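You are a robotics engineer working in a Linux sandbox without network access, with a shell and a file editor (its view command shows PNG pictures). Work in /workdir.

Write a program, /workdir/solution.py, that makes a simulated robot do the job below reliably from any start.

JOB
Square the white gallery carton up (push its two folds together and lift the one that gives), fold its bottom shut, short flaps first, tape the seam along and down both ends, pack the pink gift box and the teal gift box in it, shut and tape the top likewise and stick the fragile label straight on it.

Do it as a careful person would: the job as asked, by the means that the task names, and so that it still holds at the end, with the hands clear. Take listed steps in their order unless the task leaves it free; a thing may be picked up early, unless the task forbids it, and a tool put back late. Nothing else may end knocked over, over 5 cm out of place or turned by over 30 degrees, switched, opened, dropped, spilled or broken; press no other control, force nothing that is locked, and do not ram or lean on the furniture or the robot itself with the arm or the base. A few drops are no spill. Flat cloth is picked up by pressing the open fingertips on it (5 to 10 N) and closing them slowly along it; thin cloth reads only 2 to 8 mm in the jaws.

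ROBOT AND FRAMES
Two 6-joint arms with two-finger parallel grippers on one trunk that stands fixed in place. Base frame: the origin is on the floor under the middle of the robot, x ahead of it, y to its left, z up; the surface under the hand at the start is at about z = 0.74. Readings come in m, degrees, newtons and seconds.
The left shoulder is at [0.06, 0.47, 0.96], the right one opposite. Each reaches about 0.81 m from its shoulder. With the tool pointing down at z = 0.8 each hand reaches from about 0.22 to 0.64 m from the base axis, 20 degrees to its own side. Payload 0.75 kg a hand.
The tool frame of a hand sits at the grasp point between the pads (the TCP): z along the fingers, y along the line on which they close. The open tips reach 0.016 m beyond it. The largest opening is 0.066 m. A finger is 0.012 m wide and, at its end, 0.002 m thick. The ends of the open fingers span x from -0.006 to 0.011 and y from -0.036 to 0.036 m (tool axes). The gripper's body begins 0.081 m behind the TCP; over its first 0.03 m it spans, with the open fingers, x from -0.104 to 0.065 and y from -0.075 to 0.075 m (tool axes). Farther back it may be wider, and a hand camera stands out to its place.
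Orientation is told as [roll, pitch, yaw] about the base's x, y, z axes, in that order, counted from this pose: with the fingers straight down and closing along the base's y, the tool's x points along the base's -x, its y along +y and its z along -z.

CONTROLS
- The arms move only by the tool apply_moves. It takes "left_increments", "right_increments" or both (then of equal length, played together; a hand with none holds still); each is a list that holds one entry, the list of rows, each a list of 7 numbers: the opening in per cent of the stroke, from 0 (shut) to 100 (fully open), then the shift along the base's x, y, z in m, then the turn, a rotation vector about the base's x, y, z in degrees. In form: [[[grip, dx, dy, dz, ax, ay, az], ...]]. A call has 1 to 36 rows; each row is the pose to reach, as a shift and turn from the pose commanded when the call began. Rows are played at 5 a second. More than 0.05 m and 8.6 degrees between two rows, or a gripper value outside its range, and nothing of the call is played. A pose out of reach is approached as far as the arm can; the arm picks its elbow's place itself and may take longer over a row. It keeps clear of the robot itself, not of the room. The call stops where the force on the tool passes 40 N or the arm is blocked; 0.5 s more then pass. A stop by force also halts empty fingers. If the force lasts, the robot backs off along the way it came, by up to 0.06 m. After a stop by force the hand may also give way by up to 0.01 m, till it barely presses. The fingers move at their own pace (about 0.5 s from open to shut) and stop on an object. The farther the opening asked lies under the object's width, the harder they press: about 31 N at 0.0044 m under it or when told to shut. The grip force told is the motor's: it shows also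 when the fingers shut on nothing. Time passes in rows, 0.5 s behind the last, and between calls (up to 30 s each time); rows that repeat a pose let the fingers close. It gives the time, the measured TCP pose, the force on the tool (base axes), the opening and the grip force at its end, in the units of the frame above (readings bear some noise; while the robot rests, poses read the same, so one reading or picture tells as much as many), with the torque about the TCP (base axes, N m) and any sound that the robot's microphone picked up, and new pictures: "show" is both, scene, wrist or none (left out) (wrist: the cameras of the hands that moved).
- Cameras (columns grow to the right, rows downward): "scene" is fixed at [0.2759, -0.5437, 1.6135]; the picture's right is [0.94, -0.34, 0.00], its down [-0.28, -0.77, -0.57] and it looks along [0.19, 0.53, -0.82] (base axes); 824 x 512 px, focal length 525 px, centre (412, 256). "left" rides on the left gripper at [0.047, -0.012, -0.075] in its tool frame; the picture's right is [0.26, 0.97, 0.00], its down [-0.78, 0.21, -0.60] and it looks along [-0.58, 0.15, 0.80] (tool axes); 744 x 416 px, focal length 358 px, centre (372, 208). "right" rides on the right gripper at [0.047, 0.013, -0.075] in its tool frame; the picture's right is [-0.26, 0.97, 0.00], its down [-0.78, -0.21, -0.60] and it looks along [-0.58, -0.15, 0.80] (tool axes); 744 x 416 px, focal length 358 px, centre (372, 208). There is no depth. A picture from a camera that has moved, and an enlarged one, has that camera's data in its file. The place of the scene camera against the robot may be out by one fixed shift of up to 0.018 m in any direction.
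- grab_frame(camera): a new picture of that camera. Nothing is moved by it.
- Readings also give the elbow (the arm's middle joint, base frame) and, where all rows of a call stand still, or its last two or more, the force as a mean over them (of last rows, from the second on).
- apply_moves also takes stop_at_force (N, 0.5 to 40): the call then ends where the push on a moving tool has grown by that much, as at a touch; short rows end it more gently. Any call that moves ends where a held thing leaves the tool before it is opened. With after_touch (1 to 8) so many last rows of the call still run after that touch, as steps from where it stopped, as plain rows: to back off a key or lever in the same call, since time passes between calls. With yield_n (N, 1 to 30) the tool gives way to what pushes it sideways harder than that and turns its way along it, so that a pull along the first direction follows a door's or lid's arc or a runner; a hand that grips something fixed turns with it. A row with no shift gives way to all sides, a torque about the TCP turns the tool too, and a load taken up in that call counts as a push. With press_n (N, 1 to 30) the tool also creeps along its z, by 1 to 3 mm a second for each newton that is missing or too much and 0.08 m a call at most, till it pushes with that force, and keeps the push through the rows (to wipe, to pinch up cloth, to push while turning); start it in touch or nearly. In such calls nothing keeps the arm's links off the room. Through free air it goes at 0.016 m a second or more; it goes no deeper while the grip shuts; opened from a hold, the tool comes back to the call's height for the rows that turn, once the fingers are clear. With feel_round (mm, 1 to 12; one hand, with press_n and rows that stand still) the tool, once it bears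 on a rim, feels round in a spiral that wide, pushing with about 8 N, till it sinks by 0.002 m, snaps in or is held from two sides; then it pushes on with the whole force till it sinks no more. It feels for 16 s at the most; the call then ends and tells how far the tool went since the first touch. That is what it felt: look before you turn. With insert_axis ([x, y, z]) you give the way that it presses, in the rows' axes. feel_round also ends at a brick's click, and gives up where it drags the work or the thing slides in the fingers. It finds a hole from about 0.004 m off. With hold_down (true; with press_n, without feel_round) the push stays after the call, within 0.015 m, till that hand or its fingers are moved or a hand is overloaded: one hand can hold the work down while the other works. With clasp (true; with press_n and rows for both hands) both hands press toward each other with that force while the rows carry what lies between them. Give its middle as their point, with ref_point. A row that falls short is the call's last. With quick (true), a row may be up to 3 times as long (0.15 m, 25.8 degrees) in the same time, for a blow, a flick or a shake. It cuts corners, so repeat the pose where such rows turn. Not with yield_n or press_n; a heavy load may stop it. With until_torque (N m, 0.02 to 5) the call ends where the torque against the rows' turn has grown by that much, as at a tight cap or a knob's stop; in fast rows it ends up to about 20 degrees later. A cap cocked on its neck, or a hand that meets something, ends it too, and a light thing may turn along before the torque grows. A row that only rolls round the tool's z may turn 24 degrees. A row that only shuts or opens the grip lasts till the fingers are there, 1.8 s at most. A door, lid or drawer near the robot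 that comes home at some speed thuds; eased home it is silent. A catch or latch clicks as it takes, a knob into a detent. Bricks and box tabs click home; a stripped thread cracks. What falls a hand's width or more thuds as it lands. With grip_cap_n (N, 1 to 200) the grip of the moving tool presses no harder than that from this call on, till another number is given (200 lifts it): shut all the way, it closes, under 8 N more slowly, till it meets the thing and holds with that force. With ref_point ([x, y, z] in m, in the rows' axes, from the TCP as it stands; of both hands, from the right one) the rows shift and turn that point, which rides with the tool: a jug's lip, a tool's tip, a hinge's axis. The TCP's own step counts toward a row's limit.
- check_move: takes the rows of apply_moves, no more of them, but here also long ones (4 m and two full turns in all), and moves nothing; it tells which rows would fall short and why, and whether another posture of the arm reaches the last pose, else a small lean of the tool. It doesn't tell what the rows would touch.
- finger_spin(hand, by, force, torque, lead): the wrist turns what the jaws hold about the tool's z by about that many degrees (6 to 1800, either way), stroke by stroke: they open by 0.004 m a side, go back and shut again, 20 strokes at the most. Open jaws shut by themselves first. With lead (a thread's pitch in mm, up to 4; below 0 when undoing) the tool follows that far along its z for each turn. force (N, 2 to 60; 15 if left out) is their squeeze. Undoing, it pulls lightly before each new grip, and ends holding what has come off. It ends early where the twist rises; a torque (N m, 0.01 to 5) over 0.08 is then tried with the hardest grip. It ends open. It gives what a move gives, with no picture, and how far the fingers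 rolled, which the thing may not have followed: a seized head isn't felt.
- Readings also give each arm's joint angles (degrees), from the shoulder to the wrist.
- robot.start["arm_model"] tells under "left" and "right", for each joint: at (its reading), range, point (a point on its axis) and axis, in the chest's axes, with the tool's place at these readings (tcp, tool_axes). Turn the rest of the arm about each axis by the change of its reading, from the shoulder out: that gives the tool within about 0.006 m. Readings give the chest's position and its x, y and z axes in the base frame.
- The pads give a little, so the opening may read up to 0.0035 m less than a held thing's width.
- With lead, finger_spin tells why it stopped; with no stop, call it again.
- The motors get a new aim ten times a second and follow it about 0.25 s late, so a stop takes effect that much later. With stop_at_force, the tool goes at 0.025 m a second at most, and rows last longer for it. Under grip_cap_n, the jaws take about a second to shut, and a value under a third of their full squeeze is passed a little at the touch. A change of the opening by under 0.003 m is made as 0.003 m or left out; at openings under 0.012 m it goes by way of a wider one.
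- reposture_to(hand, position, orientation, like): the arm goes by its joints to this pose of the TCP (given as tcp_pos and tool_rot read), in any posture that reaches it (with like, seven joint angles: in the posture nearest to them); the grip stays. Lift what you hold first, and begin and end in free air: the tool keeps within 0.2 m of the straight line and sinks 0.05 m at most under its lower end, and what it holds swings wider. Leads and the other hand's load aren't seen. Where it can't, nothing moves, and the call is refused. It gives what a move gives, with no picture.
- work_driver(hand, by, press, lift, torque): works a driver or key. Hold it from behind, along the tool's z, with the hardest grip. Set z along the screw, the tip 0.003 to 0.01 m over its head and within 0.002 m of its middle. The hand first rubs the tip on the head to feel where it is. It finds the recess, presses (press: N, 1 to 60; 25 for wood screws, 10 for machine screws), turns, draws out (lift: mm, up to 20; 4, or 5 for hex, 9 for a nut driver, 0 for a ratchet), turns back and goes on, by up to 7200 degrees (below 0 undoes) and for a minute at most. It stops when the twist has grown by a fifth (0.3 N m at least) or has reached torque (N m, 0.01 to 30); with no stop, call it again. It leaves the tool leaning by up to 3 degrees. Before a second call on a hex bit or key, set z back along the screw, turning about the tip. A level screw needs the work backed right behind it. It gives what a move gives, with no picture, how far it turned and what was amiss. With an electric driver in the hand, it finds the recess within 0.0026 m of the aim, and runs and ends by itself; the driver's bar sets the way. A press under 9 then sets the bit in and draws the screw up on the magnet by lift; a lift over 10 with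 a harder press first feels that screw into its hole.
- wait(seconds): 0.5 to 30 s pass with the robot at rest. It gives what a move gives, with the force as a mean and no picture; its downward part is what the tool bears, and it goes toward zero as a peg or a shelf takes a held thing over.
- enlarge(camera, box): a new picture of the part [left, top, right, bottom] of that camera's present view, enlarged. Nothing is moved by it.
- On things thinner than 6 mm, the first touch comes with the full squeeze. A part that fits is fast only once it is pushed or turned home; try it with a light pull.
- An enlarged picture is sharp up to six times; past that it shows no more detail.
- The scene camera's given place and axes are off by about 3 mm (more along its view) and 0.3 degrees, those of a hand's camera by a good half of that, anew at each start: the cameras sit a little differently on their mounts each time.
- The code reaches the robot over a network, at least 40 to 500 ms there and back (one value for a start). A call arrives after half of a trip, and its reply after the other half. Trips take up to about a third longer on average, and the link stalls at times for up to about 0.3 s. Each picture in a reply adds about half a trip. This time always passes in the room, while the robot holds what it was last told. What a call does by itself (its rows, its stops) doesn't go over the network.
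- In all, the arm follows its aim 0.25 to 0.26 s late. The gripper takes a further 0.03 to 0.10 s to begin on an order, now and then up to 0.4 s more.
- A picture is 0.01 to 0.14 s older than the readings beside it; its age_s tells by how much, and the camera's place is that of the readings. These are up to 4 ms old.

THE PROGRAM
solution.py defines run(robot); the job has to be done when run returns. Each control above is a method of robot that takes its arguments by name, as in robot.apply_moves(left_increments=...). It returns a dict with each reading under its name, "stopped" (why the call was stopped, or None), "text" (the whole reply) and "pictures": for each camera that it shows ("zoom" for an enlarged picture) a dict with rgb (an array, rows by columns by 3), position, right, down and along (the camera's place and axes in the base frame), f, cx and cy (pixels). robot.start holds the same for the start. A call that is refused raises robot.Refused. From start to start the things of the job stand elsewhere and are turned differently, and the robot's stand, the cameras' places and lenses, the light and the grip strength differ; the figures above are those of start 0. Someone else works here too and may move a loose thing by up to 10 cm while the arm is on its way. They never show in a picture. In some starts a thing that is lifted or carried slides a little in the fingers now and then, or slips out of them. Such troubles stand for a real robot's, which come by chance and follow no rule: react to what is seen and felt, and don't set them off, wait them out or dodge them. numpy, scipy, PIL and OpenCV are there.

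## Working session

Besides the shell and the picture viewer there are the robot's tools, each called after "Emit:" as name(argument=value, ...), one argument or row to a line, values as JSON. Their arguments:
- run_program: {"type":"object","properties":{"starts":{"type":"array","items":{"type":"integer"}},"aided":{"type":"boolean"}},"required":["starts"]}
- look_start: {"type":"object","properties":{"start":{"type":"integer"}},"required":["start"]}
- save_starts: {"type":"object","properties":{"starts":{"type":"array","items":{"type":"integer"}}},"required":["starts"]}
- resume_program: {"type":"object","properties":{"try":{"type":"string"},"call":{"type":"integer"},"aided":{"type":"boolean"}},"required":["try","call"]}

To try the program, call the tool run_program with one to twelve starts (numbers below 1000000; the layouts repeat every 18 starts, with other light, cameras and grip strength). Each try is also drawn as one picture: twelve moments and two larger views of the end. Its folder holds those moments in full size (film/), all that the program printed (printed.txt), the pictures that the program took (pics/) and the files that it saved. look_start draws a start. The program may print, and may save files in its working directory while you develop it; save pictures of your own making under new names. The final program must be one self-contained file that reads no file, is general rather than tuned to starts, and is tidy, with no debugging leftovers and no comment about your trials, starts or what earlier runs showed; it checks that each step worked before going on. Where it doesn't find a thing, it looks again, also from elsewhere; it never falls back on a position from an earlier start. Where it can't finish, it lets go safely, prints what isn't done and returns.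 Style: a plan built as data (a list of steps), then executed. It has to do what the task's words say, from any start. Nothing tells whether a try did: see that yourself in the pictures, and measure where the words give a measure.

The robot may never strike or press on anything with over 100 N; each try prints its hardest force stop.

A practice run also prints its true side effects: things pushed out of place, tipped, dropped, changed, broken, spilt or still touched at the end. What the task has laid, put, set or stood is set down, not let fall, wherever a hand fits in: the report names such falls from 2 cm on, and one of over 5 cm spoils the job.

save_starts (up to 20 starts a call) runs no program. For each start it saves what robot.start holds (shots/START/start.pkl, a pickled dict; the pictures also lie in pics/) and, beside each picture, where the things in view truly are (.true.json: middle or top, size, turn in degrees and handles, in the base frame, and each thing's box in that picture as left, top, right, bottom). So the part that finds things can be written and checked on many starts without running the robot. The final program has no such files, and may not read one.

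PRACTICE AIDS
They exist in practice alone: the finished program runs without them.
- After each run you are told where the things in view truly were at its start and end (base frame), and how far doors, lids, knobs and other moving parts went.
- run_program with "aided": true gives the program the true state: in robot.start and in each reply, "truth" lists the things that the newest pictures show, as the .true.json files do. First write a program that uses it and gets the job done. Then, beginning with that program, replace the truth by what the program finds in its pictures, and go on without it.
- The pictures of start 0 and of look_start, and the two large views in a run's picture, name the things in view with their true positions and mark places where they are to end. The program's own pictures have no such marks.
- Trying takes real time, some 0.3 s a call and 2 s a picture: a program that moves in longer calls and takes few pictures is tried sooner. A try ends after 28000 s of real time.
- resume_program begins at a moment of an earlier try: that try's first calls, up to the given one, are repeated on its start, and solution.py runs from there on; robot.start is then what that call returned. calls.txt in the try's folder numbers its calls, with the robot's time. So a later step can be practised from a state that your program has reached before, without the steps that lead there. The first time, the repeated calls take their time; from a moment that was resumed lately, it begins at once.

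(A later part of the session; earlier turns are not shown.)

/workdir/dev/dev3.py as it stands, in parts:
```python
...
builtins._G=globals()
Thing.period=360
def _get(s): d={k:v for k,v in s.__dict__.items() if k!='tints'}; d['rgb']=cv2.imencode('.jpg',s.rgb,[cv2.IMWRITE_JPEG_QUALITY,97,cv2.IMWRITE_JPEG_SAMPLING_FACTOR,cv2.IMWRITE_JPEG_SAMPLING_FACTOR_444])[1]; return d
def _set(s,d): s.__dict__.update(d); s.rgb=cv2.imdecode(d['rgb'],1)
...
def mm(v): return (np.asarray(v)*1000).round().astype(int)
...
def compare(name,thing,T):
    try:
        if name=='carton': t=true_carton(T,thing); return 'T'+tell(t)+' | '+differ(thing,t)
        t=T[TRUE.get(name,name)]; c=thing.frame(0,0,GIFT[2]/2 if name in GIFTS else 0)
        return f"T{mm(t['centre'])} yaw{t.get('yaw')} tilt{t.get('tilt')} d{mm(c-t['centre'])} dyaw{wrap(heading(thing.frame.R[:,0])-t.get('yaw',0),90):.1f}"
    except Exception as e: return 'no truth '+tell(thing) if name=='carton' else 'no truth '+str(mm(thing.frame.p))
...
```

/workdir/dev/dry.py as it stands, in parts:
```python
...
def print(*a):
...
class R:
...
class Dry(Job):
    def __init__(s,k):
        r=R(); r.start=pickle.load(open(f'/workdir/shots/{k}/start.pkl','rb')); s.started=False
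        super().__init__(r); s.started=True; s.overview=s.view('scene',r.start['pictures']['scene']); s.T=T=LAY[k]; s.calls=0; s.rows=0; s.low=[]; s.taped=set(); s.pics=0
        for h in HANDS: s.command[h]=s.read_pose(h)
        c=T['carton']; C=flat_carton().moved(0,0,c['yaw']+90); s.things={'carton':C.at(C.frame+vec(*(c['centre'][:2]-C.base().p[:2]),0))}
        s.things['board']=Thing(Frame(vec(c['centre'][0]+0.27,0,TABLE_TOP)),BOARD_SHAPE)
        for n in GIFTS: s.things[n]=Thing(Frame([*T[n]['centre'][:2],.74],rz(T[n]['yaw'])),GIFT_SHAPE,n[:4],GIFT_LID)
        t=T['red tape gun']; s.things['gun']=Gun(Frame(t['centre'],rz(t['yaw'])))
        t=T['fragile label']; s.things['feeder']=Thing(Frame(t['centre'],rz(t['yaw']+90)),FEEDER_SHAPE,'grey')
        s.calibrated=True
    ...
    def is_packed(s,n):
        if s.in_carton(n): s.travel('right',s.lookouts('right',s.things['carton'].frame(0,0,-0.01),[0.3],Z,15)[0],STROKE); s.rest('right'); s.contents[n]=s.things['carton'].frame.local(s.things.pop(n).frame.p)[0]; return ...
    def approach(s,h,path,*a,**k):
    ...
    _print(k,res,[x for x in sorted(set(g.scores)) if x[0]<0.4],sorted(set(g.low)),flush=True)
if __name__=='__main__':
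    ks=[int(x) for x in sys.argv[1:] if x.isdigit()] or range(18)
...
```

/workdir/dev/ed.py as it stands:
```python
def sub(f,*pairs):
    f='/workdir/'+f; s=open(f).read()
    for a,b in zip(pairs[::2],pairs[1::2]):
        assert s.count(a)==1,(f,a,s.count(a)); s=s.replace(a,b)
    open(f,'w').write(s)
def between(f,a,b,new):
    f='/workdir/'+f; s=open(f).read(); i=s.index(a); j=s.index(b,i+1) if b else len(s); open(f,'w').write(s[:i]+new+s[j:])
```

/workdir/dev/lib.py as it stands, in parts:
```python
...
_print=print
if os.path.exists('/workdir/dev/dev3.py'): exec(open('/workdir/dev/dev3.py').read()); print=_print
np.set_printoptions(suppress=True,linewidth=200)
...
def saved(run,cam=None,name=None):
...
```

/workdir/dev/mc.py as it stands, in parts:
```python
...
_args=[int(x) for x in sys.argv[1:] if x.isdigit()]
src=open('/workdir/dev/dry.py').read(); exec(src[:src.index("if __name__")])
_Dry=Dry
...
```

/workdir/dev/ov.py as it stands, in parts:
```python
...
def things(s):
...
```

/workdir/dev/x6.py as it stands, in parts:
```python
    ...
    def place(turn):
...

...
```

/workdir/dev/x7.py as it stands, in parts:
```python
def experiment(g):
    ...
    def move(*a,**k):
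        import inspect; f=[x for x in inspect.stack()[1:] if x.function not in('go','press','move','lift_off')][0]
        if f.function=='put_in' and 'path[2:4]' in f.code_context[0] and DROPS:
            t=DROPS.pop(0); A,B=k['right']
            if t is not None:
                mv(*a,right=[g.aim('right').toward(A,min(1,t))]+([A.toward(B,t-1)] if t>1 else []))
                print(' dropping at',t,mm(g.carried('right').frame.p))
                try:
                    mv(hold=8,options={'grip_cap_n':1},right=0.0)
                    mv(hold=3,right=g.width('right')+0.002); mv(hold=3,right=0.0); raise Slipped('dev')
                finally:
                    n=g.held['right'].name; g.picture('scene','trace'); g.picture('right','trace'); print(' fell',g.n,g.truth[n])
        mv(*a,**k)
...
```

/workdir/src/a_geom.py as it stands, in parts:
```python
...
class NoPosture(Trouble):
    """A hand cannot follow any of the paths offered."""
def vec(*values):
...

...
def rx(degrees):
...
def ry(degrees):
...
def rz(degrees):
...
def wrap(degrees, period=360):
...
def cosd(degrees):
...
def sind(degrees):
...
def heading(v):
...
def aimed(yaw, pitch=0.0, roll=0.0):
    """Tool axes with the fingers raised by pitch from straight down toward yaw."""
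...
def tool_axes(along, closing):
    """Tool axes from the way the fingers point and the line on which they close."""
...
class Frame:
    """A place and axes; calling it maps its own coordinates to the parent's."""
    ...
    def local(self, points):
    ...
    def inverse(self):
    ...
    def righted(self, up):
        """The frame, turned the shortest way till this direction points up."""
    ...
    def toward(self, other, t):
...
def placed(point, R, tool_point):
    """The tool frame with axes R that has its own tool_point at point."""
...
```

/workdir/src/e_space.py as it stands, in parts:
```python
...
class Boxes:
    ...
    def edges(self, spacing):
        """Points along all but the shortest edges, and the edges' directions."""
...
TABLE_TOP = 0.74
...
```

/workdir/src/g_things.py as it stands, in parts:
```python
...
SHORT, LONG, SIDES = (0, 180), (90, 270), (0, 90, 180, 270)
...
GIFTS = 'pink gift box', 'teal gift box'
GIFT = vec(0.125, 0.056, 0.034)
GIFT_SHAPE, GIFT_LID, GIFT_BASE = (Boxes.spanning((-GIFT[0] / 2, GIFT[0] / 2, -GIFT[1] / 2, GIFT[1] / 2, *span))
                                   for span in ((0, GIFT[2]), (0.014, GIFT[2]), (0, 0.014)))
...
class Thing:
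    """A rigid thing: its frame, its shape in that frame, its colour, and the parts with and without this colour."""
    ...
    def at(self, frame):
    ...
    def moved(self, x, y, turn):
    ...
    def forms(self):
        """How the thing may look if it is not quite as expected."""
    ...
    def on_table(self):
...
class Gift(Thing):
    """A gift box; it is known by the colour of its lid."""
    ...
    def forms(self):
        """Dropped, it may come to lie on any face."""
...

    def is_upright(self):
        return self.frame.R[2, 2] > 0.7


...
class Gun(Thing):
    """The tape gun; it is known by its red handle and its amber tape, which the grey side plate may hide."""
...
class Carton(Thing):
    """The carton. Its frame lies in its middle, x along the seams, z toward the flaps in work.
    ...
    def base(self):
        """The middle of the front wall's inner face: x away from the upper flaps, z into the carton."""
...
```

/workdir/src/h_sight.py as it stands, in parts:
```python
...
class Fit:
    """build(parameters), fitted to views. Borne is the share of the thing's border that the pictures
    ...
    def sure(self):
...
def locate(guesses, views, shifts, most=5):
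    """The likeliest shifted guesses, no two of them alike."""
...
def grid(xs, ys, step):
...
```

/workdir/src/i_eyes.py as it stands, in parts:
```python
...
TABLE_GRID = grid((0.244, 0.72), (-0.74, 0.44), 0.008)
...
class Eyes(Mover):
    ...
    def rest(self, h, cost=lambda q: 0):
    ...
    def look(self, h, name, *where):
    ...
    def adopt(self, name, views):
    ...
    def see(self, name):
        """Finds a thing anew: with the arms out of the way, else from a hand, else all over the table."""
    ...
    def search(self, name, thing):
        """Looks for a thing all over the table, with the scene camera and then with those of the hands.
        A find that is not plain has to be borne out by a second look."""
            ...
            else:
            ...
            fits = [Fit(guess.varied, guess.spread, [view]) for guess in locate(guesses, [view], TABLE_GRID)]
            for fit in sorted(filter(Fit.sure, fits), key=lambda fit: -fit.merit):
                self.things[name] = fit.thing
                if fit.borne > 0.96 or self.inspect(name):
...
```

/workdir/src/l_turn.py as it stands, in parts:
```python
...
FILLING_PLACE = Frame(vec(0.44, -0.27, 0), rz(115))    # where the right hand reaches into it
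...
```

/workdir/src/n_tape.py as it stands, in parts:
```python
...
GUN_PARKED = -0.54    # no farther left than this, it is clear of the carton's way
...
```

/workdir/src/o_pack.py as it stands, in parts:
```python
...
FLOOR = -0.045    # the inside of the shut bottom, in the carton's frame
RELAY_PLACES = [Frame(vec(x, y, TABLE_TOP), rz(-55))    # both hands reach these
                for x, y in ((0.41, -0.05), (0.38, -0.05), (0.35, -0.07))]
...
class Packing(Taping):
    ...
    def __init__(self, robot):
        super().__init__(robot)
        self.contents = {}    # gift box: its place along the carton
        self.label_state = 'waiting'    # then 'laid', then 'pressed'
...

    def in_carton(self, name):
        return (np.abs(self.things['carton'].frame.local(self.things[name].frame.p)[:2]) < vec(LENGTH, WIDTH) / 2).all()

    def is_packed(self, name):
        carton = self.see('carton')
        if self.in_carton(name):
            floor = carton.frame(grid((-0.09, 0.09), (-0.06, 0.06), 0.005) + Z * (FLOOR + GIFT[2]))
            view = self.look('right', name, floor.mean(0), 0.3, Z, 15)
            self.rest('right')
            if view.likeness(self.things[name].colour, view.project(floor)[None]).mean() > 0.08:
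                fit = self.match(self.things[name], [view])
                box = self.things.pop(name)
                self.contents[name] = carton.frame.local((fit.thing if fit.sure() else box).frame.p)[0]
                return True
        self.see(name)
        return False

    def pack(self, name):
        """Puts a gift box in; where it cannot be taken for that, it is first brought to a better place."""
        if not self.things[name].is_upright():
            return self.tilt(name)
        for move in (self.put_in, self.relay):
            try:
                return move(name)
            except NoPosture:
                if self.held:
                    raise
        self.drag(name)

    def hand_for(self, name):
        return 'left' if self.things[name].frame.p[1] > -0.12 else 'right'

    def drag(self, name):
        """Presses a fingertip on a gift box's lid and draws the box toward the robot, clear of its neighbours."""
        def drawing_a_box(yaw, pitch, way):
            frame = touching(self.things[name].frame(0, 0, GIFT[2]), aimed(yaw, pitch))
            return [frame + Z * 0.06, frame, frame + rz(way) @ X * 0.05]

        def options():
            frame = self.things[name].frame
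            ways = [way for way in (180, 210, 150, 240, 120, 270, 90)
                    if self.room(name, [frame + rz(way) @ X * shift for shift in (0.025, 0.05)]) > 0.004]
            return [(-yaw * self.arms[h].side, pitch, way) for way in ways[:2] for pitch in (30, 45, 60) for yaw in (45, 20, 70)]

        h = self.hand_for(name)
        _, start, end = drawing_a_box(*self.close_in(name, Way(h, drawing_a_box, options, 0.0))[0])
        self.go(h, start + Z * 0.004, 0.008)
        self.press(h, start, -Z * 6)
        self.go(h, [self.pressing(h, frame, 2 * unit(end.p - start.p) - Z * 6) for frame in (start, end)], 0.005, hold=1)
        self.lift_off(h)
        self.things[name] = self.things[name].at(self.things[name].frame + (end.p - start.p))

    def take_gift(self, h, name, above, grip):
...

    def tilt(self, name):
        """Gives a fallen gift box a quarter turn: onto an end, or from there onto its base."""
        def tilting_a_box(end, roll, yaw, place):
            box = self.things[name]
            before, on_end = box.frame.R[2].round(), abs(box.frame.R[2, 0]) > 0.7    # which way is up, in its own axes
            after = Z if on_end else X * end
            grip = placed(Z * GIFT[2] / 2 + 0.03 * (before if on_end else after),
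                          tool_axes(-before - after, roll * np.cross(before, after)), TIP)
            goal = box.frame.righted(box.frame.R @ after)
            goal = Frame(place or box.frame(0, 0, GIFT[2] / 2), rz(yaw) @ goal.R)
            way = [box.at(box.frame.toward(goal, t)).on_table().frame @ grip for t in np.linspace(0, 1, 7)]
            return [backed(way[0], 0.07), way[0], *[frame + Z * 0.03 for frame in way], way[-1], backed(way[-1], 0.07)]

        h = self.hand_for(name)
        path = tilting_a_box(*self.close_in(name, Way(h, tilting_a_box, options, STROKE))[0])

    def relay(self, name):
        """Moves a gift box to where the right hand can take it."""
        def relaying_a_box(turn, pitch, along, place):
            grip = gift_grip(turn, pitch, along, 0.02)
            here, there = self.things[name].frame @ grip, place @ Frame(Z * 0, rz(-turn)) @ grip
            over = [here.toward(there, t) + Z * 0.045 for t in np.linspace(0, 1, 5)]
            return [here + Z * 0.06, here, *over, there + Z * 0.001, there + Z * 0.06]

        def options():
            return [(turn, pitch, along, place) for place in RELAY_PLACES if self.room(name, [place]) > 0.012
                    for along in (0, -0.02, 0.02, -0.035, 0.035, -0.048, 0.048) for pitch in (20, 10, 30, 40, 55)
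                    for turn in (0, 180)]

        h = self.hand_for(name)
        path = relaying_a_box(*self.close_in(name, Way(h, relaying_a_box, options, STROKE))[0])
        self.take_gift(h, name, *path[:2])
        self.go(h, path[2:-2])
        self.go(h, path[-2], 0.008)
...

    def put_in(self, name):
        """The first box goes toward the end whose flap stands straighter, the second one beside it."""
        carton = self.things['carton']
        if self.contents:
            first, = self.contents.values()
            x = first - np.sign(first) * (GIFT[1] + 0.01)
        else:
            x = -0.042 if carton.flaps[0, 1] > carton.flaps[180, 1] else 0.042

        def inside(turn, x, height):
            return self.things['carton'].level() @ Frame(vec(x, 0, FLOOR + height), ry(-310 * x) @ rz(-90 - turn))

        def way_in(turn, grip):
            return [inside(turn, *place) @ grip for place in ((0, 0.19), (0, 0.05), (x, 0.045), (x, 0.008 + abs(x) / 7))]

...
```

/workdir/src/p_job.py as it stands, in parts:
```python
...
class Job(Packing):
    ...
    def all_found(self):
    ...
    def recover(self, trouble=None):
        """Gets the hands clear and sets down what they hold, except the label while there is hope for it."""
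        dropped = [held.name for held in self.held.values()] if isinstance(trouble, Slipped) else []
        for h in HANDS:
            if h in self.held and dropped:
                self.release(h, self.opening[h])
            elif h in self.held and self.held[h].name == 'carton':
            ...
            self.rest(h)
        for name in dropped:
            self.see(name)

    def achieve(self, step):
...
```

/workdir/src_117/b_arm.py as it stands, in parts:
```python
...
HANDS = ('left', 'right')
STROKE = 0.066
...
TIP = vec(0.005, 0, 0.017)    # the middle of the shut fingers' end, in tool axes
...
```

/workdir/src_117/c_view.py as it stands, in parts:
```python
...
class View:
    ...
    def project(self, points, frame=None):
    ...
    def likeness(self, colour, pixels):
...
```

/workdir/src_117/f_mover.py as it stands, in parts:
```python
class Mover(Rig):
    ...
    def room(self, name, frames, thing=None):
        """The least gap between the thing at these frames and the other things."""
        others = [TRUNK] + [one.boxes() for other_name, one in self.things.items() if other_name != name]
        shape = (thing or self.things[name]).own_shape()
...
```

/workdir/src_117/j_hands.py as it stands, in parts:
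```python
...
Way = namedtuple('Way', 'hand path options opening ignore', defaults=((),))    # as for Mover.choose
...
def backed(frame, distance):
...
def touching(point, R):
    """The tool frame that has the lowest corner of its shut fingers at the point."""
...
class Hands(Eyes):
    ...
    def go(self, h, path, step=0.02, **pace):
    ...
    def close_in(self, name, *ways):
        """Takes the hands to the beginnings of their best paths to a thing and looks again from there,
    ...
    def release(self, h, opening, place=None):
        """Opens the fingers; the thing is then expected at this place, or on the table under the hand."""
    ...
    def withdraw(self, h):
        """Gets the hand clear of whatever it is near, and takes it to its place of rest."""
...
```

```bash
cd /workdir; cat > dev/t3.py <<'E'
exec(open('/workdir/dev/ed.py').read())
between('src/o_pack.py',"    def pack(self, name):","    def hand_for",'''    def pack(self, name):
        """Puts a gift box in; where it cannot be taken for that, it is first brought to a better place."""
        for move in (self.put_in, self.relay) if self.things[name].is_upright() else (self.tilt,):
            try:
                return move(name)
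            except NoPosture:
                if self.held:
                    raise
        self.drag(name)

''')
between('src/o_pack.py',"    def tilt(self, name):","    def relay(self",'''    def tilt(self, name):
        """Gives a fallen gift box a quarter turn: onto an end, or from there onto its base."""
        def way(up, yaw, spot):
            box = self.things[name]
            goal = box.at(box.frame.righted(box.frame.R @ up)).moved(0, 0, yaw)
            return [box.at(box.frame.toward(goal.frame + (spot - goal.middle()), t)).on_table().frame
                    for t in np.linspace(0, 1, 7)]

        def tilting_a_box(up, yaw, spot, roll):
            both = up + self.things[name].frame.R[2].round()    # up afterwards and now, in the box's own axes
            grip = placed(Z * GIFT[2] / 2 + X * 0.03 * both[0], tool_axes(-both, roll * np.cross(both, up)), TIP)
            frames = [frame @ grip for frame in way(up, yaw, spot)]
            return [backed(frames[0], 0.07), frames[0], *[frame + Z * 0.03 for frame in frames],
                    frames[-1] + Z * 0.001, backed(frames[-1], 0.07)]

        def options():
            box = self.things[name]
            ways = itertools.product([Z] if abs(box.frame.R[2, 0]) > 0.7 else [X, -X], (0, 35, -35, 70, -70),
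                                     [box.middle()] + [place.p for place in RELAY_PLACES[::2]])
            return [(*option, roll) for option in ways if self.room(name, way(*option)[2:]) > 0.008 for roll in (1, -1)]

        self.shift_gift(name, tilting_a_box, options)

    def shift_gift(self, name, path, options):
        h = self.hand_for(name)
        path = path(*self.close_in(name, Way(h, path, options, STROKE))[0])
        self.take_gift(h, name, *path[:2])
        self.go(h, path[2:-2])
        self.go(h, path[-2], 0.008)
        self.release(h, STROKE)
        self.go(h, path[-1])

''')
sub('src/o_pack.py','''        h = self.hand_for(name)
        path = relaying_a_box(*self.close_in(name, Way(h, relaying_a_box, options, STROKE))[0])
        self.take_gift(h, name, *path[:2])
        self.go(h, path[2:-2])
        self.go(h, path[-2], 0.008)
        self.release(h, STROKE)
        self.go(h, path[-1])
''','''        self.shift_gift(name, relaying_a_box, options)
''','''            frame = touching(self.things[name].frame(0, 0, GIFT[2]), aimed(yaw, pitch))
''','''            middle = self.things[name].middle()
            frame = touching(middle + Z * (middle[2] - TABLE_TOP), aimed(yaw, pitch))
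''',"Presses a fingertip on a gift box's lid and draws the box toward","Presses a fingertip on a gift box and draws it toward")
sub('src/g_things.py','''    def is_upright(self):''','''    def middle(self):
        return self.frame(0, 0, GIFT[2] / 2)

    def is_upright(self):''')
sub('dev/dry.py',"Thing(Frame([*T[n]['centre'][:2],.74],rz(T[n]['yaw'])),GIFT_SHAPE,n[:4],GIFT_LID)","Gift(Frame([*T[n]['centre'][:2],.74],rz(T[n]['yaw'])),n[:4])")
sub('dev/dev3.py',"Thing.period=360\n","""def _thing(s,d):
    s.__dict__.update(d)
    if 'parts' not in d and not isinstance(s,Carton):
        if isinstance(s,Gun): s.parts=[Gun.bright,Gun.dull]
        elif d['colour'] in('pink','teal'): s.__class__=Gift; s.parts=[GIFT_LID,GIFT_BASE]
        else: s.parts=[d['coloured'] or d['shape']]
Thing.__setstate__=_thing
""")
E
python3 dev/t3.py
cat > dev/t.py <<'E'
exec(open('/workdir/dev/lib.py').read())
import multiprocessing as mp
def one(run):
    out=[]
    for name in GIFTS:
        for d in saved(run,None,name):
            if name not in d['things'] or 'carton' not in d['things']: continue
            t=d['things'][name]; v=d['view']; T=d['truth'][name]
            if T['n']!=d['n'] or T['centre'][2]>0.759: continue
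            old=Thing(t.frame,GIFT_SHAPE,t.colour,GIFT_LID); r=[]
            for m in(old,t):
                f=Fit(m.varied,m.spread,[v]); r+=[f.sure(),f.borne,*(f.thing.frame.p-T['centre'])[:2]*1000,wrap(heading(f.thing.frame.R[:,0])-T['yaw'],90)]
            out.append([d['camera']=='scene',*r])
    out=np.array(out,float)
    for k in(3,4,8,9): out[:,k]-=np.median(out[:,k])
    return out
with mp.Pool(2) as p: R=np.concatenate(p.map(one,[f'116_start{k}' for k in(20,21,24,27,28,32,34,48)],1))
for k in(0,1):
    r=R[R[:,0]==k]; print(k,len(r),'sure,borne',r[:,[1,6,2,7]].mean(0).round(2),'rms',np.sqrt((r[:,[3,4,5,8,9,10]]**2).mean(0)).round(2),'max',np.abs(r[:,[3,4,5,8,9,10]]).max(0).round(1))
D={d['n']:d for d in saved('120',None,'pink gift box') if 420<d['n']<459}
thing=D[425]['things']['pink gift box']
guesses = [form.moved(0, 0, turn) for form in thing.forms() for turn in range(-90,90, 10)]
guesses = [guess.at(guess.frame - guess.frame.p * vec(1, 1, 0)) for guess in guesses]
for n,d in D.items():
    t0=time.time(); fits=[Fit(g.varied,g.spread,[d['view']]) for g in locate(guesses,[d['view']],TABLE_GRID)]
    print(n,d['camera'],round(time.time()-t0),[(*mm(f.thing.middle()[:2]).tolist(),round(heading(f.thing.frame.R[:,0])),f.thing.frame.R[2].round().astype(int).tolist(),round(float(f.borne),2),bool(f.sure())) for f in sorted(fits,key=lambda f:-f.merit)[:3]])
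E
time OMP_NUM_THREADS=1 python3 dev/t.py
```

```text
0 37 sure,borne [0.95 0.95 0.94 0.94] rms [ 2.52 18.76  0.44  2.49 18.77  0.44] max [ 11.7 112.3   1.4  11.4 112.3   1.4]
1 70 sure,borne [0.91 0.91 0.96 0.96] rms [ 1.66 10.6   0.53  1.42 11.28  0.51] max [10.3 86.7  2.1 10.1 92.5  1.3]
425 scene 2 [(344, -179, -27, [-1, 0, 0], 0.53, False), (350, -148, -103, [0, -1, 0], 0.34, False), (369, -118, -75, [0, 1, 0], 0.25, False)]
428 left 2 [(415, -102, 105, [0, 0, -1], 1.0, True), (409, -92, -75, [0, 0, 1], 0.66, False), (440, -60, -165, [0, 0, -1], 0.59, False)]
431 scene 2 [(687, 317, -83, [0, 0, 1], 0.0, False), (703, 329, 89, [0, 0, -1], 0.0, False), (708, 287, 100, [0, 0, -1], 0.0, False)]
434 right 2 [(459, -556, -16, [0, -1, 0], 0.68, False), (436, -552, -18, [0, 1, 0], 0.42, False), (429, -615, -108, [0, 0, 1], 0.44, False)]
438 left 2 [(523, 226, -19, [-1, 0, 0], 0.37, False), (665, 171, -102, [0, -1, 0], 0.0, False), (661, 203, -93, [0, -1, 0], 0.0, False)]
442 right 2 [(416, -109, 109, [0, 0, -1], 0.67, False), (544, -523, -170, [0, 0, -1], 0.82, False), (529, -504, -143, [0, 0, 1], 0.59, False)]
446 left 2 [(415, -102, 105, [0, 0, -1], 1.0, True), (391, -73, -165, [0, 0, -1], 0.63, False), (351, 59, -96, [-1, 0, 0], 0.62, False)]
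450 right 2 [(414, -541, -18, [0, -1, 0], 0.53, False), (449, -594, 162, [0, 0, -1], 0.62, False), (399, -539, -18, [0, 1, 0], 0.48, False)]
454 right 2 [(418, -542, -17, [0, 1, 0], 0.54, False), (374, -528, -17, [0, 1, 0], 0.51, False), (367, -503, -130, [-1, 0, 0], 0.45, False)]
458 right 2 [(258, -423, -89, [0, 0, 1], 0.0, False), (289, -449, -23, [0, 1, 0], 0.1, False), (271, -373, -135, [0, -1, 0], 0.03, False)]
real	0m32.593s
user	0m38.419s
sys	0m1.328s
```

```bash
cd /workdir; cat > dev/t3.py <<'E'
exec(open('/workdir/dev/ed.py').read())
between('src/o_pack.py',"    def is_packed(self, name):","    def pack(self",'''    def is_packed(self, name):
        """A box that has fallen into the carton may show no more than a sliver of its lid."""
        carton = self.see('carton')
        if not self.in_carton(name):
            self.see(name)
            return False
        floor = carton.frame(grid((-0.09, 0.09), (-0.06, 0.06), 0.003) + Z * (FLOOR + GIFT[2]))
        view = self.look('right', name, floor.mean(0), 0.3, Z, 15)
        self.rest('right')
        share = view.likeness(self.things[name].colour, view.project(floor)[None]).mean()
        if share > 0.08:
            self.adopt(name, [view])
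        else:
            try:
                self.see(name)
            except Trouble:
                if share < 0.005:
                    raise
        if self.in_carton(name):
            box = self.things.pop(name)
            self.contents[name] = box.at(carton.frame.inverse() @ box.frame)
        return name in self.contents

''')
sub('src/o_pack.py',"# gift box: its place along the carton","# the gift boxes, in the carton's frame",
"self.things[name].frame.p)[:2]) < vec","self.things[name].middle())[:2]) < vec",
'''the second one beside it."""
        carton = self.things['carton']
        if self.contents:
            first, = self.contents.values()
            x = first - np.sign(first) * (GIFT[1] + 0.01)
        else:
            x = -0.042 if carton.flaps[0, 1] > carton.flaps[180, 1] else 0.042
''','''the second one beside it.
        Where the first has fallen in and left no room, the second one is laid on it."""
        carton, floor = self.things['carton'], FLOOR
        x = -0.042 if carton.flaps[0, 1] > carton.flaps[180, 1] else 0.042
        for first in self.contents.values():
            ends = first.edges()[0][:, 0]
            x = min(ends.min() - GIFT[1] / 2 - 0.009, ends.max() + GIFT[1] / 2 + 0.009, key=abs)
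            if abs(x) > 0.05:
                x, floor = np.clip(ends.mean(), -0.02, 0.02), FLOOR + GIFT[2]
''',"vec(x, 0, FLOOR + height)","vec(x, 0, floor + height)",
"for place in ((0, 0.19), (0, 0.05),","for place in ((0, 0.19 + FLOOR - floor), (0, 0.05),")
sub('src/p_job.py','''        dropped = [held.name for held in self.held.values()] if isinstance(trouble, Slipped) else []
        for h in HANDS:
            if h in self.held and dropped:
''','''        had_gun = 'gun' not in self.things and self.all_found()
        for h in HANDS:
            if h in self.held and isinstance(trouble, Slipped):
''','''        for name in dropped:
            self.see(name)
''','''        if had_gun:
            self.see('gun')
''')
sub('src/f_mover.py',"in self.things.items() if other_name != name]","in self.things.items() if other_name not in (name, 'clutter')]")
sub('src/i_eyes.py','''            for fit in sorted(filter(Fit.sure, fits), key=lambda fit: -fit.merit):
''','''            fits = [fit for fit in fits if fit.sure() and self.room(name, [fit.thing.frame], fit.thing) > -0.015]
            for fit in sorted(fits, key=lambda fit: -fit.merit):
''')
sub('dev/dry.py',"s.contents[n]=s.things['carton'].frame.local(s.things.pop(n).frame.p)[0]","b=s.things.pop(n); s.contents[n]=b.at(s.things['carton'].frame.inverse()@b.frame)")
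sub('dev/dev3.py',"c=thing.frame(0,0,GIFT[2]/2 if name in GIFTS else 0)","c=thing.frame(0,0,GIFT[2]/2 if name in GIFTS else 0)")
sub('dev/x7.py',"""                    mv(hold=8,options={'grip_cap_n':1},right=0.0)
""","""                    if t in SLOW: mv(hold=8,options={'grip_cap_n':1},right=0.0)
                    else: mv(hold=3,right=STROKE)
""","print(' fell',g.n,g.truth[n])","t=g.truth[n]; print(' fell',g.n,t['n'],mm(t['centre']),t['yaw'],t['tilt'],t['foot_top_z'],'in carton',mm(g.things['carton'].frame.local(t['centre'])))")
E
python3 dev/t3.py; python3 dev/dry.py 0 3 | cut -c1-200; dev/mk dev/x7.py UNTIL=10 PATIENCE=9 "DROPS=[0.7,1.0,1.25,1.5,1.75,2.0]" "SLOW=[0.7,1.25]"
```

```text
0 ok [(0.38, 'relaying_a_box')] ['push_wall:124 l-trunk 3', 'shift_gift:120 l-feeder -5']
3 ok [] ['shift_gift:120 l-feeder -5']
built
```

Emit:
resume_program(
  try="116_start28",
  call=398,
  aided=true,
)

```text
start 28: the program ran to its end; ended at 1132 s after 180 calls; force stops 0; side effects: pk rose on the floor; pk rose was dropped, not set down; picture: runs/121_start28/film.png
truly, at the start (base frame, m): white gallery carton middle [0.47, -0.07, 0.742], turned -90.0 degrees; pink gift box middle [0.384, 0.211, 0.757], turned -86.0 degrees; white gallery carton inside top [0.425, -0.07, 0.813], turned -90.0 degrees; teal gift box middle [0.47, 0.209, 0.757], turned -83.0 degrees; fragile label middle [0.586, 0.203, 0.815], turned -84.0 degrees; white gallery carton left bottom flap middle [0.388, -0.04, 0.748], turned to 0.0 degrees (shut 90.0, open 0.0); white gallery carton front bottom flap middle [0.384, -0.07, 0.742], turned to 0.0 degrees (shut 90.0, open 0.0); white gallery carton back bottom flap middle [0.384, -0.21, 0.751], turned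 to 0.0 degrees (shut 90.0, open 0.0); white gallery carton left wall middle [0.47, -0.04, 0.748], turned to 2.0 degrees (shut 90.0, open 0.0); label feeder middle [0.612, 0.205, 0.777], turned -84.0 degrees; white gallery carton right bottom flap middle [0.388, -0.24, 0.744], turned to -0.0 degrees (shut 90.0, open 0.0); white gallery carton back wall middle [0.47, -0.21, 0.751], turned to 178.0 degrees (shut 90.0, open 0.0); white gallery carton right wall middle [0.47, -0.24, 0.744], turned to 2.0 degrees (shut 90.0, open 0.0); white gallery carton left top flap middle [0.552, -0.04, 0.748], turned to 0.0 degrees (shut 90.0, open 0.0); white gallery carton front top flap middle [0.556, -0.07, 0.742], turned to 0.0 degrees (shut 90.0, open 0.0); white gallery carton back top flap middle [0.556, -0.21, 0.751], turned to 0.0 degrees (shut 90.0, open 0.0)
truly, at the end (base frame, m): white gallery carton middle [0.503, -0.24, 0.792], turned -65.0 degrees; pink gift box middle [0.269, 0.053, 0.045], turned -111.0 degrees; teal gift box middle [0.47, 0.209, 0.757], turned -83.0 degrees; fragile label middle [0.586, 0.203, 0.815], turned -84.0 degrees; white gallery carton back top flap middle [0.374, -0.303, 0.879], turned to -0.2 degrees (shut 90.0, open 0.0); white gallery carton right top flap middle [0.482, -0.363, 0.875], turned to -0.0 degrees (shut 90.0, open 0.0); white gallery carton back wall middle [0.374, -0.303, 0.792], turned to 90.8 degrees (shut 90.0, open 0.0); white gallery carton right wall middle [0.482, -0.364, 0.792], turned to 89.2 degrees (shut 90.0, open 0.0); white gallery carton left top flap middle [0.399, -0.187, 0.874], turned to 13.9 degrees (shut 90.0, open 0.0); white gallery carton front top flap middle [0.503, -0.24, 0.879], turned to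 1.1 degrees (shut 90.0, open 0.0); white gallery carton right bottom flap middle [0.467, -0.332, 0.748], turned to 94.0 degrees (shut 90.0, open 0.0); white gallery carton left wall middle [0.395, -0.179, 0.792], turned to 89.2 degrees (shut 90.0, open 0.0); white gallery carton left bottom flap middle [0.411, -0.211, 0.749], turned to 95.6 degrees (shut 90.0, open 0.0); white gallery carton front bottom flap middle [0.471, -0.255, 0.742], turned to 90.7 degrees (shut 90.0, open 0.0); red tape gun middle [0.509, -0.55, 0.769], turned -18.0 degrees; label feeder middle [0.612, 0.205, 0.777], turned -84.0 degrees
truly, parts that move: white gallery carton left bottom flap turns from 90 (shut) to 0 (open) degrees: 0 at the start, 0 to 95.6 on the way, 95.6 at the end; white gallery carton front bottom flap turns from 90 (shut) to 0 (open) degrees: 0 at the start, 0 to 90.7 on the way, 90.7 at the end; white gallery carton back bottom flap turns from 90 (shut) to 0 (open) degrees: 0 at the start, 0 to 90.6 on the way, 90.6 at the end; white gallery carton left wall turns from 90 (shut) to 0 (open) degrees: 2 at the start, 2 to 89.2 on the way, 89.2 at the end; white gallery carton right bottom flap turns from 90 (shut) to 0 (open) degrees: -0 at the start, -0 to 94 on the way, 94 at the end; white gallery carton back wall turns from 90 (shut) to 0 (open) degrees: 178 at the start, 90.8 to 178 on the way, 90.8 at the end; white gallery carton right wall turns from 90 (shut) to 0 (open) degrees: 2 at the start, 2 to 89.2 on the way, 89.2 at the end; white gallery carton left top flap turns from 90 (shut) to 0 (open) degrees: 0 at the start, 0 to 13.9 on the way, 13.9 at the end
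```

```bash
cd /workdir; dev/log - 150 150 | grep -v "carton [12]v\|unsure\|   at "
```

```text
#### 121_start28
resumed (np.float64(0.0009), -120, '/workdir/runs/120_start28/st/398.pkl')
== 8 pack the pink gift box @398 t832.9
  see 401 pink g 1v b1.00 s0.33 T[412 -52 757] yaw-53.0 tilt0 d[-1  1  0] dyaw-0.7
   402 r packing_a_box [180]
  see 405 pink g 2v b1.00 s0.30 T[412 -52 757] yaw-53.0 tilt0 d[-1  1  0] dyaw-0.7
 dropping at 0.7 [411 -51 880]
 fell 416 416 [327 -98 768] 42.0 90 [0.74, 0.796] in carton [202  28 -26]
pack the pink gift box: dev
== 8 pack the pink gift box @418 t867.7
  see 422 pink g 1v b0.83 s0.39 T[327 -98 768] yaw42.0 tilt90 d[-34 -83  34] dyaw-22.5
   423 r drawing_a_box [20, 30, 180]
  see 426 pink g 2v b0.99 s0.10 T[327 -98 768] yaw42.0 tilt90 d[-1  1  0] dyaw0.5
   427 r drawing_a_box [20, 30, 180]
  see 430 pink g 2v b0.99 s0.11 T[327 -98 768] yaw42.0 tilt90 d[-1  1  0] dyaw0.6
== 8 pack the pink gift box @439 t897.7
  see 443 pink g 1v b1.00 s0.12 T[300 -95 768] yaw49.0 tilt90 d[0 0 0] dyaw0.4
   444 l tilting_a_box [array([1., 0., 0.]), -70, array([ 0.41, -0.05,  0.74]), -1]
  see 447 pink g 2v b1.00 s0.08 T[300 -95 768] yaw49.0 tilt90 d[0 1 0] dyaw0.7
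== 8 pack the pink gift box @461 t939.7
  see 465 pink g 1v b1.00 s0.34 T[409 -45 802] yaw-110.0 tilt90 d[-1 -1  0] dyaw-26.2
   467 l drawing_a_box [-45, 30, 180]
  see 470 pink g 2v b1.00 s0.31 T[409 -45 802] yaw-110.0 tilt90 d[-1  0  0] dyaw-26.3
== 8 pack the pink gift box @479 t971.1
  see 482 pink g 1v b0.98 s0.34 T[410 -44 802] yaw-109.0 tilt90 d[-2  0  0] dyaw-24.4
   483 l drawing_a_box [-45, 30, 180]
  see 486 pink g 2v b0.98 s0.30 T[410 -44 802] yaw-109.0 tilt90 d[-2 -1  0] dyaw-24.5
== 8 pack the pink gift box @495 t995.7
  see 497 pink g 1v b1.00 s0.38 T[411 -43 802] yaw-106.0 tilt90 d[-2  0  0] dyaw-24.2
   498 l drawing_a_box [-45, 30, 180]
  see 501 pink g 2v b1.00 s0.33 T[411 -43 802] yaw-106.0 tilt90 d[-2  0  0] dyaw-24.1
== 8 pack the pink gift box @510 t1018.7
  see 512 pink g 1v b1.00 s0.19 T[325 -13 768] yaw160.0 tilt90 d[-2  0  0] dyaw0.5
   513 l drawing_a_box [-45, 30, 180]
  see 516 pink g 2v b1.00 s0.14 T[325 -13 768] yaw160.0 tilt90 d[-2  1  0] dyaw0.7
== 8 pack the pink gift box @524 t1040.4
  see 526 pink g 1v b1.00 s0.19 T[301 -16 768] yaw156.0 tilt90 d[-2  0  0] dyaw0.5
   527 l drawing_a_box [-45, 30, 180]
  see 530 pink g 2v b1.00 s0.15 T[301 -16 768] yaw156.0 tilt90 d[-2  0  0] dyaw0.5
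  TEXT 537 ['heard: thud']
== 8 pack the pink gift box @539 t1062.4
  see 541 pink g 1v b0.02 s0.37 T[268  53  45] yaw-112.0 tilt146 d[-19 -69 723] dyaw-1.5
  see 545 pink g 1v b0.26 s0.23 T[268  53  45] yaw-111.0 tilt146 d[-19 -69 723] dyaw-2.5
  see 574 pink g 1v b0.57 s0.18 T[269  53  45] yaw-111.0 tilt146 d[  90 -619  712] dyaw3.2
pack the pink gift box: the pink gift box was not found
FAILED
end call 578 real 338 cpu 34
```

```bash
cd /workdir; cat > dev/t.py <<'E'
src=open('/workdir/dev/dry.py').read(); exec(src[:src.index("if __name__")])
import multiprocessing as mp
def setup(k):
    g=Dry(k%18); g.scores=[]
    g.things['carton']=Carton(FILLING_PLACE,0,{(s,e):90 if e<0 else 0 for s in SIDES for e in(1,-1)},90).on_table()
    g.things['gun']=g.things['gun'].at(g.things['gun'].frame+Y*min(0,GUN_PARKED-g.things['gun'].frame.p[1]))
    for h in HANDS: g.rest(h)
    return g
N='pink gift box'
def one(a):
    (x,y),h=a; out=''
    for yaw in range(-180,180,20):
        g=setup(10); b=g.things[N].at(Frame(Z*0,rz(yaw)@ry(90))); g.things[N]=b.at(b.frame+(vec(x,y,0)-b.middle())).on_table(); g.hand_for=lambda n:h
        try: g.tilt(N); out+=f' {g.scores[0][0]*10:2.0f}'
        except Trouble as e: out+='  .'
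    return f'{x} {y} {h[0]} {out}'
if __name__=='__main__':
  _print('lid faces    ',*[f'{y//10:2}' for y in range(-180,180,20)])
  with mp.Pool(2) as p:
    for l in p.map(one,[(s,h) for s in((.41,-.05),(.35,-.07),(.38,0.03)) for h in HANDS],1): _print(l[:200])
E
time OMP_NUM_THREADS=1 timeout 550 python3 dev/t.py
```

```text
lid faces     -18 -16 -14 -12 -10 -8 -6 -4 -2  0  2  4  6  8 10 12 14 16
0.41 -0.05 l   8  .  .  .  .  .  .  .  .  .  .  .  6  1  .  .  .  2
0.41 -0.05 r   .  .  .  .  .  .  .  .  .  .  .  .  .  .  .  .  .  .
0.35 -0.07 l   8  .  .  .  .  .  .  .  .  .  .  .  8  1  .  .  .  2
0.35 -0.07 r   .  .  .  .  .  .  .  .  .  .  .  .  .  .  .  .  .  .
0.38 0.03 l   8  8  3  .  .  .  .  .  .  .  .  8  8  5  5  .  .  3
0.38 0.03 r   .  .  .  .  .  .  .  .  .  .  .  .  .  .  .  .  .  .
real	0m6.713s
user	0m11.765s
sys	0m0.344s
```

```bash
cd /workdir; cat > dev/t3.py <<'E'
exec(open('/workdir/dev/ed.py').read())
between('src/o_pack.py',"    def tilt(self, name):","    def shift_gift(self",'''    def tilt(self, name):
        """Gives a fallen gift box a quarter turn: onto an end, or from there onto its base."""
        if abs(self.things[name].frame.R[2, 0]) > 0.7:
            self.reorient(name, [Z], (60, 45), range(-150, 151, 30))
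        else:
            self.reorient(name, [X, -X], (25, 45), range(-150, 151, 30))

    def swivel(self, name):
        """Turns a gift box that stands on an end till its lid faces the left arm, which can then tilt it."""
        frame = self.things[name].frame
        if abs(frame.R[2, 0]) < 0.7:
            raise NoPosture(f'the {name} does not stand on an end')
        self.reorient(name, [frame.R[2].round()], (0, 25, -25), [wrap(way - heading(frame.R[:, 2])) for way in (125, 150)])

    def reorient(self, name, ups, pitches, yaws):
        """Takes a gift box near an end, turns it till one of its own axes points up, and sets it down."""
        def way(up, yaw, spot):
            box = self.things[name]
            goal = box.at(box.frame.righted(box.frame.R @ up)).moved(0, 0, yaw)
            return [box.at(box.frame.toward(goal.frame + (spot - goal.middle()), t)).on_table().frame
                    for t in np.linspace(0, 1, 9)]

        def turning_a_box(up, yaw, spot, pitch, roll):
            top = self.things[name].frame.R[2].round()
            side = Z if top[0] else up
            grip = placed(Z * GIFT[2] / 2 + X * 0.035 * (top + side)[0],
                          tool_axes(-top * cosd(pitch) - side * sind(pitch), roll * np.cross(top, side)), TIP)
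            frames = [frame @ grip for frame in way(up, yaw, spot)]
            return [backed(frames[0], 0.07), frames[0], *[frame + Z * 0.03 for frame in frames],
                    frames[-1] + Z * 0.001, backed(frames[-1], 0.07)]

        def options():
            ways = itertools.product(ups, sorted(yaws, key=abs), [place.p for place in RELAY_PLACES[::2]])
            return [(*option, pitch, roll) for option in ways if self.room(name, way(*option)[3:]) > 0.008
                    for pitch in pitches for roll in (1, -1)]

        self.shift_gift(name, turning_a_box, options)

''')
sub('src/o_pack.py',"else (self.tilt,):","else (self.tilt, self.swivel):",
'''        """Presses a fingertip on a gift box and draws it toward the robot, clear of its neighbours."""''','''        """Presses a fingertip on a gift box and draws it toward where both hands reach, clear of its neighbours."""''',
'''            frame = self.things[name].frame
            ways = [way for way in (180, 210, 150, 240, 120, 270, 90)
                    if self.room(name, [frame + rz(way) @ X * shift for shift in (0.025, 0.05)]) > 0.004]
''','''            frame, middle = self.things[name].frame, self.things[name].middle()
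            ways = [way for way in heading(RELAY_PLACES[1].p - middle) + vec(0, 30, -30, 60, -60, 90, -90, 135, -135)
                    if self.room(name, [frame + rz(way) @ X * shift for shift in (0.025, 0.05)]) > 0.004
                    and middle[0] + 0.05 * cosd(way) > 0.31]
''')
E
python3 dev/t3.py; cat > dev/t2.py <<'E'
src=open('/workdir/dev/t.py').read(); exec(src[:src.index("def one")])
def one(k):
    r=np.random.default_rng(k); g=setup(k)
    if k%2: del g.things[GIFTS[1]]
    while 1:
        b=g.things[N].at(Frame(Z*0,rz(r.uniform(-180,180))@[np.eye(3),rx(180),rx(180),rx(90),ry(90)][k%5])); b=g.things[N]=b.at(b.frame+(vec(r.uniform(.3,.52),r.uniform(-.17,.05),0)-b.middle())).on_table()
        if g.room(N,[b.frame])>0.002 and not g.in_carton(N): break
    res='stuck'
    try:
        for i in range(8):
            g.pack(N)
            for h in HANDS: g.withdraw(h)
            if g.in_carton(N): res='ok'; break
    except Trouble as e: res=str(e)[:40]
    return f"{k} {mm(b.middle()[:2])} {heading(b.frame.R[:,0 if k%5<4 else 2]):.0f} {b.frame.R[2].round().astype(int)} {res} {[x[1][:4] for x in g.scores]}"
with mp.Pool(2) as p:
    R=p.map(one,range(80),1)
    for l in R:
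        if ' ok ' not in l or l.count("'")>10: _print(l[:200])
    _print(sum(' ok ' in l for l in R))
E
time OMP_NUM_THREADS=1 timeout 550 python3 dev/t2.py
```

```text
1 [369 -77] 162 [ 0  0 -1] stuck ['turn', 'draw', 'draw', 'draw', 'draw', 'draw', 'draw', 'draw']
2 [366   9] -86 [ 0  0 -1] stuck ['turn', 'draw', 'draw', 'draw', 'draw', 'draw', 'draw', 'draw']
6 [376 -89] 14 [ 0  0 -1] stuck ['draw', 'turn', 'draw', 'draw', 'draw', 'draw', 'draw', 'draw']
7 [497   1] 45 [ 0  0 -1] stuck ['draw', 'draw', 'draw', 'turn', 'draw', 'draw', 'draw', 'draw']
8 [ 517 -100] -62 [0 1 0] stuck ['turn', 'draw', 'draw', 'draw', 'draw', 'draw', 'draw', 'draw']
11 [410 -38] -134 [ 0  0 -1] the left hand cannot reach [ 0.368 -0.05 ['draw', 'turn']
12 [325  27] 61 [ 0  0 -1] stuck ['turn', 'draw', 'draw', 'draw', 'draw', 'draw', 'draw', 'draw']
16 [341 -17] 109 [ 0  0 -1] stuck ['turn', 'draw', 'draw', 'draw', 'draw', 'draw', 'draw', 'draw']
17 [335 -47] 124 [ 0  0 -1] stuck ['turn', 'draw', 'draw', 'draw', 'draw', 'draw', 'draw', 'draw']
18 [ 458 -108] -36 [0 1 0] stuck ['turn', 'draw', 'draw', 'draw', 'draw', 'draw', 'draw', 'draw']
19 [ 504 -110] -29 [-1  0  0] stuck ['draw', 'draw', 'draw', 'draw', 'draw', 'draw', 'draw', 'draw']
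21 [433 -14] 101 [ 0  0 -1] stuck ['turn', 'draw', 'draw', 'draw', 'draw', 'draw', 'draw', 'draw']
22 [501 -84] -47 [ 0  0 -1] stuck ['turn', 'draw', 'draw', 'draw', 'draw', 'draw', 'draw', 'draw']
23 [444  18] -139 [0 1 0] stuck ['draw', 'draw', 'draw', 'draw', 'draw', 'draw', 'draw', 'draw']
24 [389 -44] -61 [-1  0  0] stuck ['draw', 'draw', 'draw', 'draw', 'draw', 'draw', 'draw', 'draw']
26 [479 -49] 77 [ 0  0 -1] stuck ['turn', 'draw', 'draw', 'draw', 'draw', 'draw', 'draw', 'draw']
27 [505   4] -64 [ 0  0 -1] stuck ['turn', 'draw', 'draw', 'draw', 'draw', 'draw', 'draw', 'draw']
31 [315 -22] 145 [ 0  0 -1] stuck ['turn', 'draw', 'draw', 'draw', 'draw', 'draw', 'draw', 'draw']
32 [426 -87] -122 [ 0  0 -1] stuck ['draw', 'turn', 'draw', 'draw', 'draw', 'draw', 'draw', 'draw']
33 [425  30] -20 [0 1 0] stuck ['turn', 'draw', 'draw', 'draw', 'draw', 'draw', 'draw', 'draw']
36 [388  27] -115 [ 0  0 -1] stuck ['turn', 'draw', 'draw', 'draw', 'draw', 'draw', 'draw', 'draw']
37 [370 -71] 73 [ 0  0 -1] stuck ['turn', 'draw', 'draw', 'draw', 'draw', 'draw', 'draw', 'draw']
38 [355 -12] -5 [0 1 0] stuck ['turn', 'draw', 'draw', 'draw', 'draw', 'draw', 'draw', 'draw']
39 [427   4] -70 [-1  0  0] stuck ['draw', 'draw', 'draw', 'draw', 'draw', 'draw', 'draw', 'draw']
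41 [487 -93] 118 [ 0  0 -1] stuck ['turn', 'draw', 'draw', 'draw', 'draw', 'draw', 'draw', 'draw']
42 [397  19] 99 [ 0  0 -1] stuck ['turn', 'draw', 'draw', 'draw', 'draw', 'draw', 'draw', 'draw']
43 [ 310 -166] 55 [0 1 0] stuck ['turn', 'draw', 'draw', 'draw', 'draw', 'draw', 'draw', 'draw']
44 [357 -81] -136 [-1  0  0] stuck ['draw', 'draw', 'draw', 'draw', 'draw', 'draw', 'draw', 'draw']
46 [ 317 -110] 146 [ 0  0 -1] stuck ['turn', 'draw', 'draw', 'draw', 'draw', 'draw', 'draw', 'draw']
47 [466 -68] 87 [ 0  0 -1] stuck ['turn', 'draw', 'draw', 'draw', 'draw', 'draw', 'draw', 'draw']
48 [431 -57] -40 [0 1 0] stuck ['turn', 'draw', 'draw', 'draw', 'draw', 'draw', 'draw', 'draw']
49 [431 -84] -49 [-1  0  0] stuck ['draw', 'draw', 'draw', 'draw', 'draw', 'draw', 'draw', 'draw']
51 [ 368 -114] 159 [ 0  0 -1] stuck ['turn', 'draw', 'draw', 'draw', 'draw', 'draw', 'draw', 'draw']
52 [426 -56] 42 [ 0  0 -1] stuck ['draw', 'draw', 'draw', 'draw', 'draw', 'draw', 'draw', 'draw']
54 [319 -70] 28 [-1  0  0] stuck ['draw', 'draw', 'draw', 'draw', 'draw', 'draw', 'draw', 'draw']
56 [304  46] 81 [ 0  0 -1] stuck ['turn', 'draw', 'draw', 'draw', 'draw', 'draw', 'draw', 'draw']
57 [403  15] 66 [ 0  0 -1] stuck ['turn', 'draw', 'draw', 'draw', 'draw', 'draw', 'draw', 'draw']
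58 [ 494 -117] -69 [0 1 0] stuck ['turn', 'draw', 'draw', 'draw', 'draw', 'draw', 'draw', 'draw']
61 [470 -22] -45 [ 0  0 -1] stuck ['turn', 'draw', 'draw', 'draw', 'draw', 'draw', 'draw', 'draw']
62 [465   2] 39 [ 0  0 -1] stuck ['draw', 'draw', 'draw', 'draw', 'draw', 'draw', 'draw', 'draw']
63 [ 344 -132] 2 [0 1 0] stuck ['draw', 'turn', 'draw', 'draw', 'draw', 'draw', 'draw', 'draw']
66 [404  17] 45 [ 0  0 -1] stuck ['turn', 'draw', 'draw', 'draw', 'draw', 'draw', 'draw', 'draw']
67 [328 -57] -31 [ 0  0 -1] stuck ['turn', 'draw', 'draw', 'draw', 'draw', 'draw', 'draw', 'draw']
68 [487 -22] -6 [0 1 0] stuck ['turn', 'draw', 'draw', 'draw', 'draw', 'draw', 'draw', 'draw']
69 [416  20] 29 [-1  0  0] stuck ['draw', 'draw', 'draw', 'draw', 'draw', 'draw', 'draw', 'draw']
71 [416  -3] -89 [ 0  0 -1] stuck ['turn', 'draw', 'draw', 'draw', 'draw', 'draw', 'draw', 'draw']
72 [ 301 -119] 122 [ 0  0 -1] stuck ['turn', 'draw', 'draw', 'draw', 'draw', 'draw', 'draw', 'draw']
73 [ 367 -111] -3 [0 1 0] stuck ['draw', 'turn', 'draw', 'draw', 'draw', 'draw', 'draw', 'draw']
76 [517 -20] 110 [ 0  0 -1] stuck ['turn', 'draw', 'draw', 'draw', 'draw', 'draw', 'draw', 'draw']
77 [370 -84] -60 [ 0  0 -1] stuck ['turn', 'draw', 'draw', 'draw', 'draw', 'draw', 'draw', 'draw']
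78 [501 -56] -29 [0 1 0] stuck ['turn', 'draw', 'draw', 'draw', 'draw', 'draw', 'draw', 'draw']
29
real	1m19.990s
user	2m33.910s
sys	0m1.022s
```

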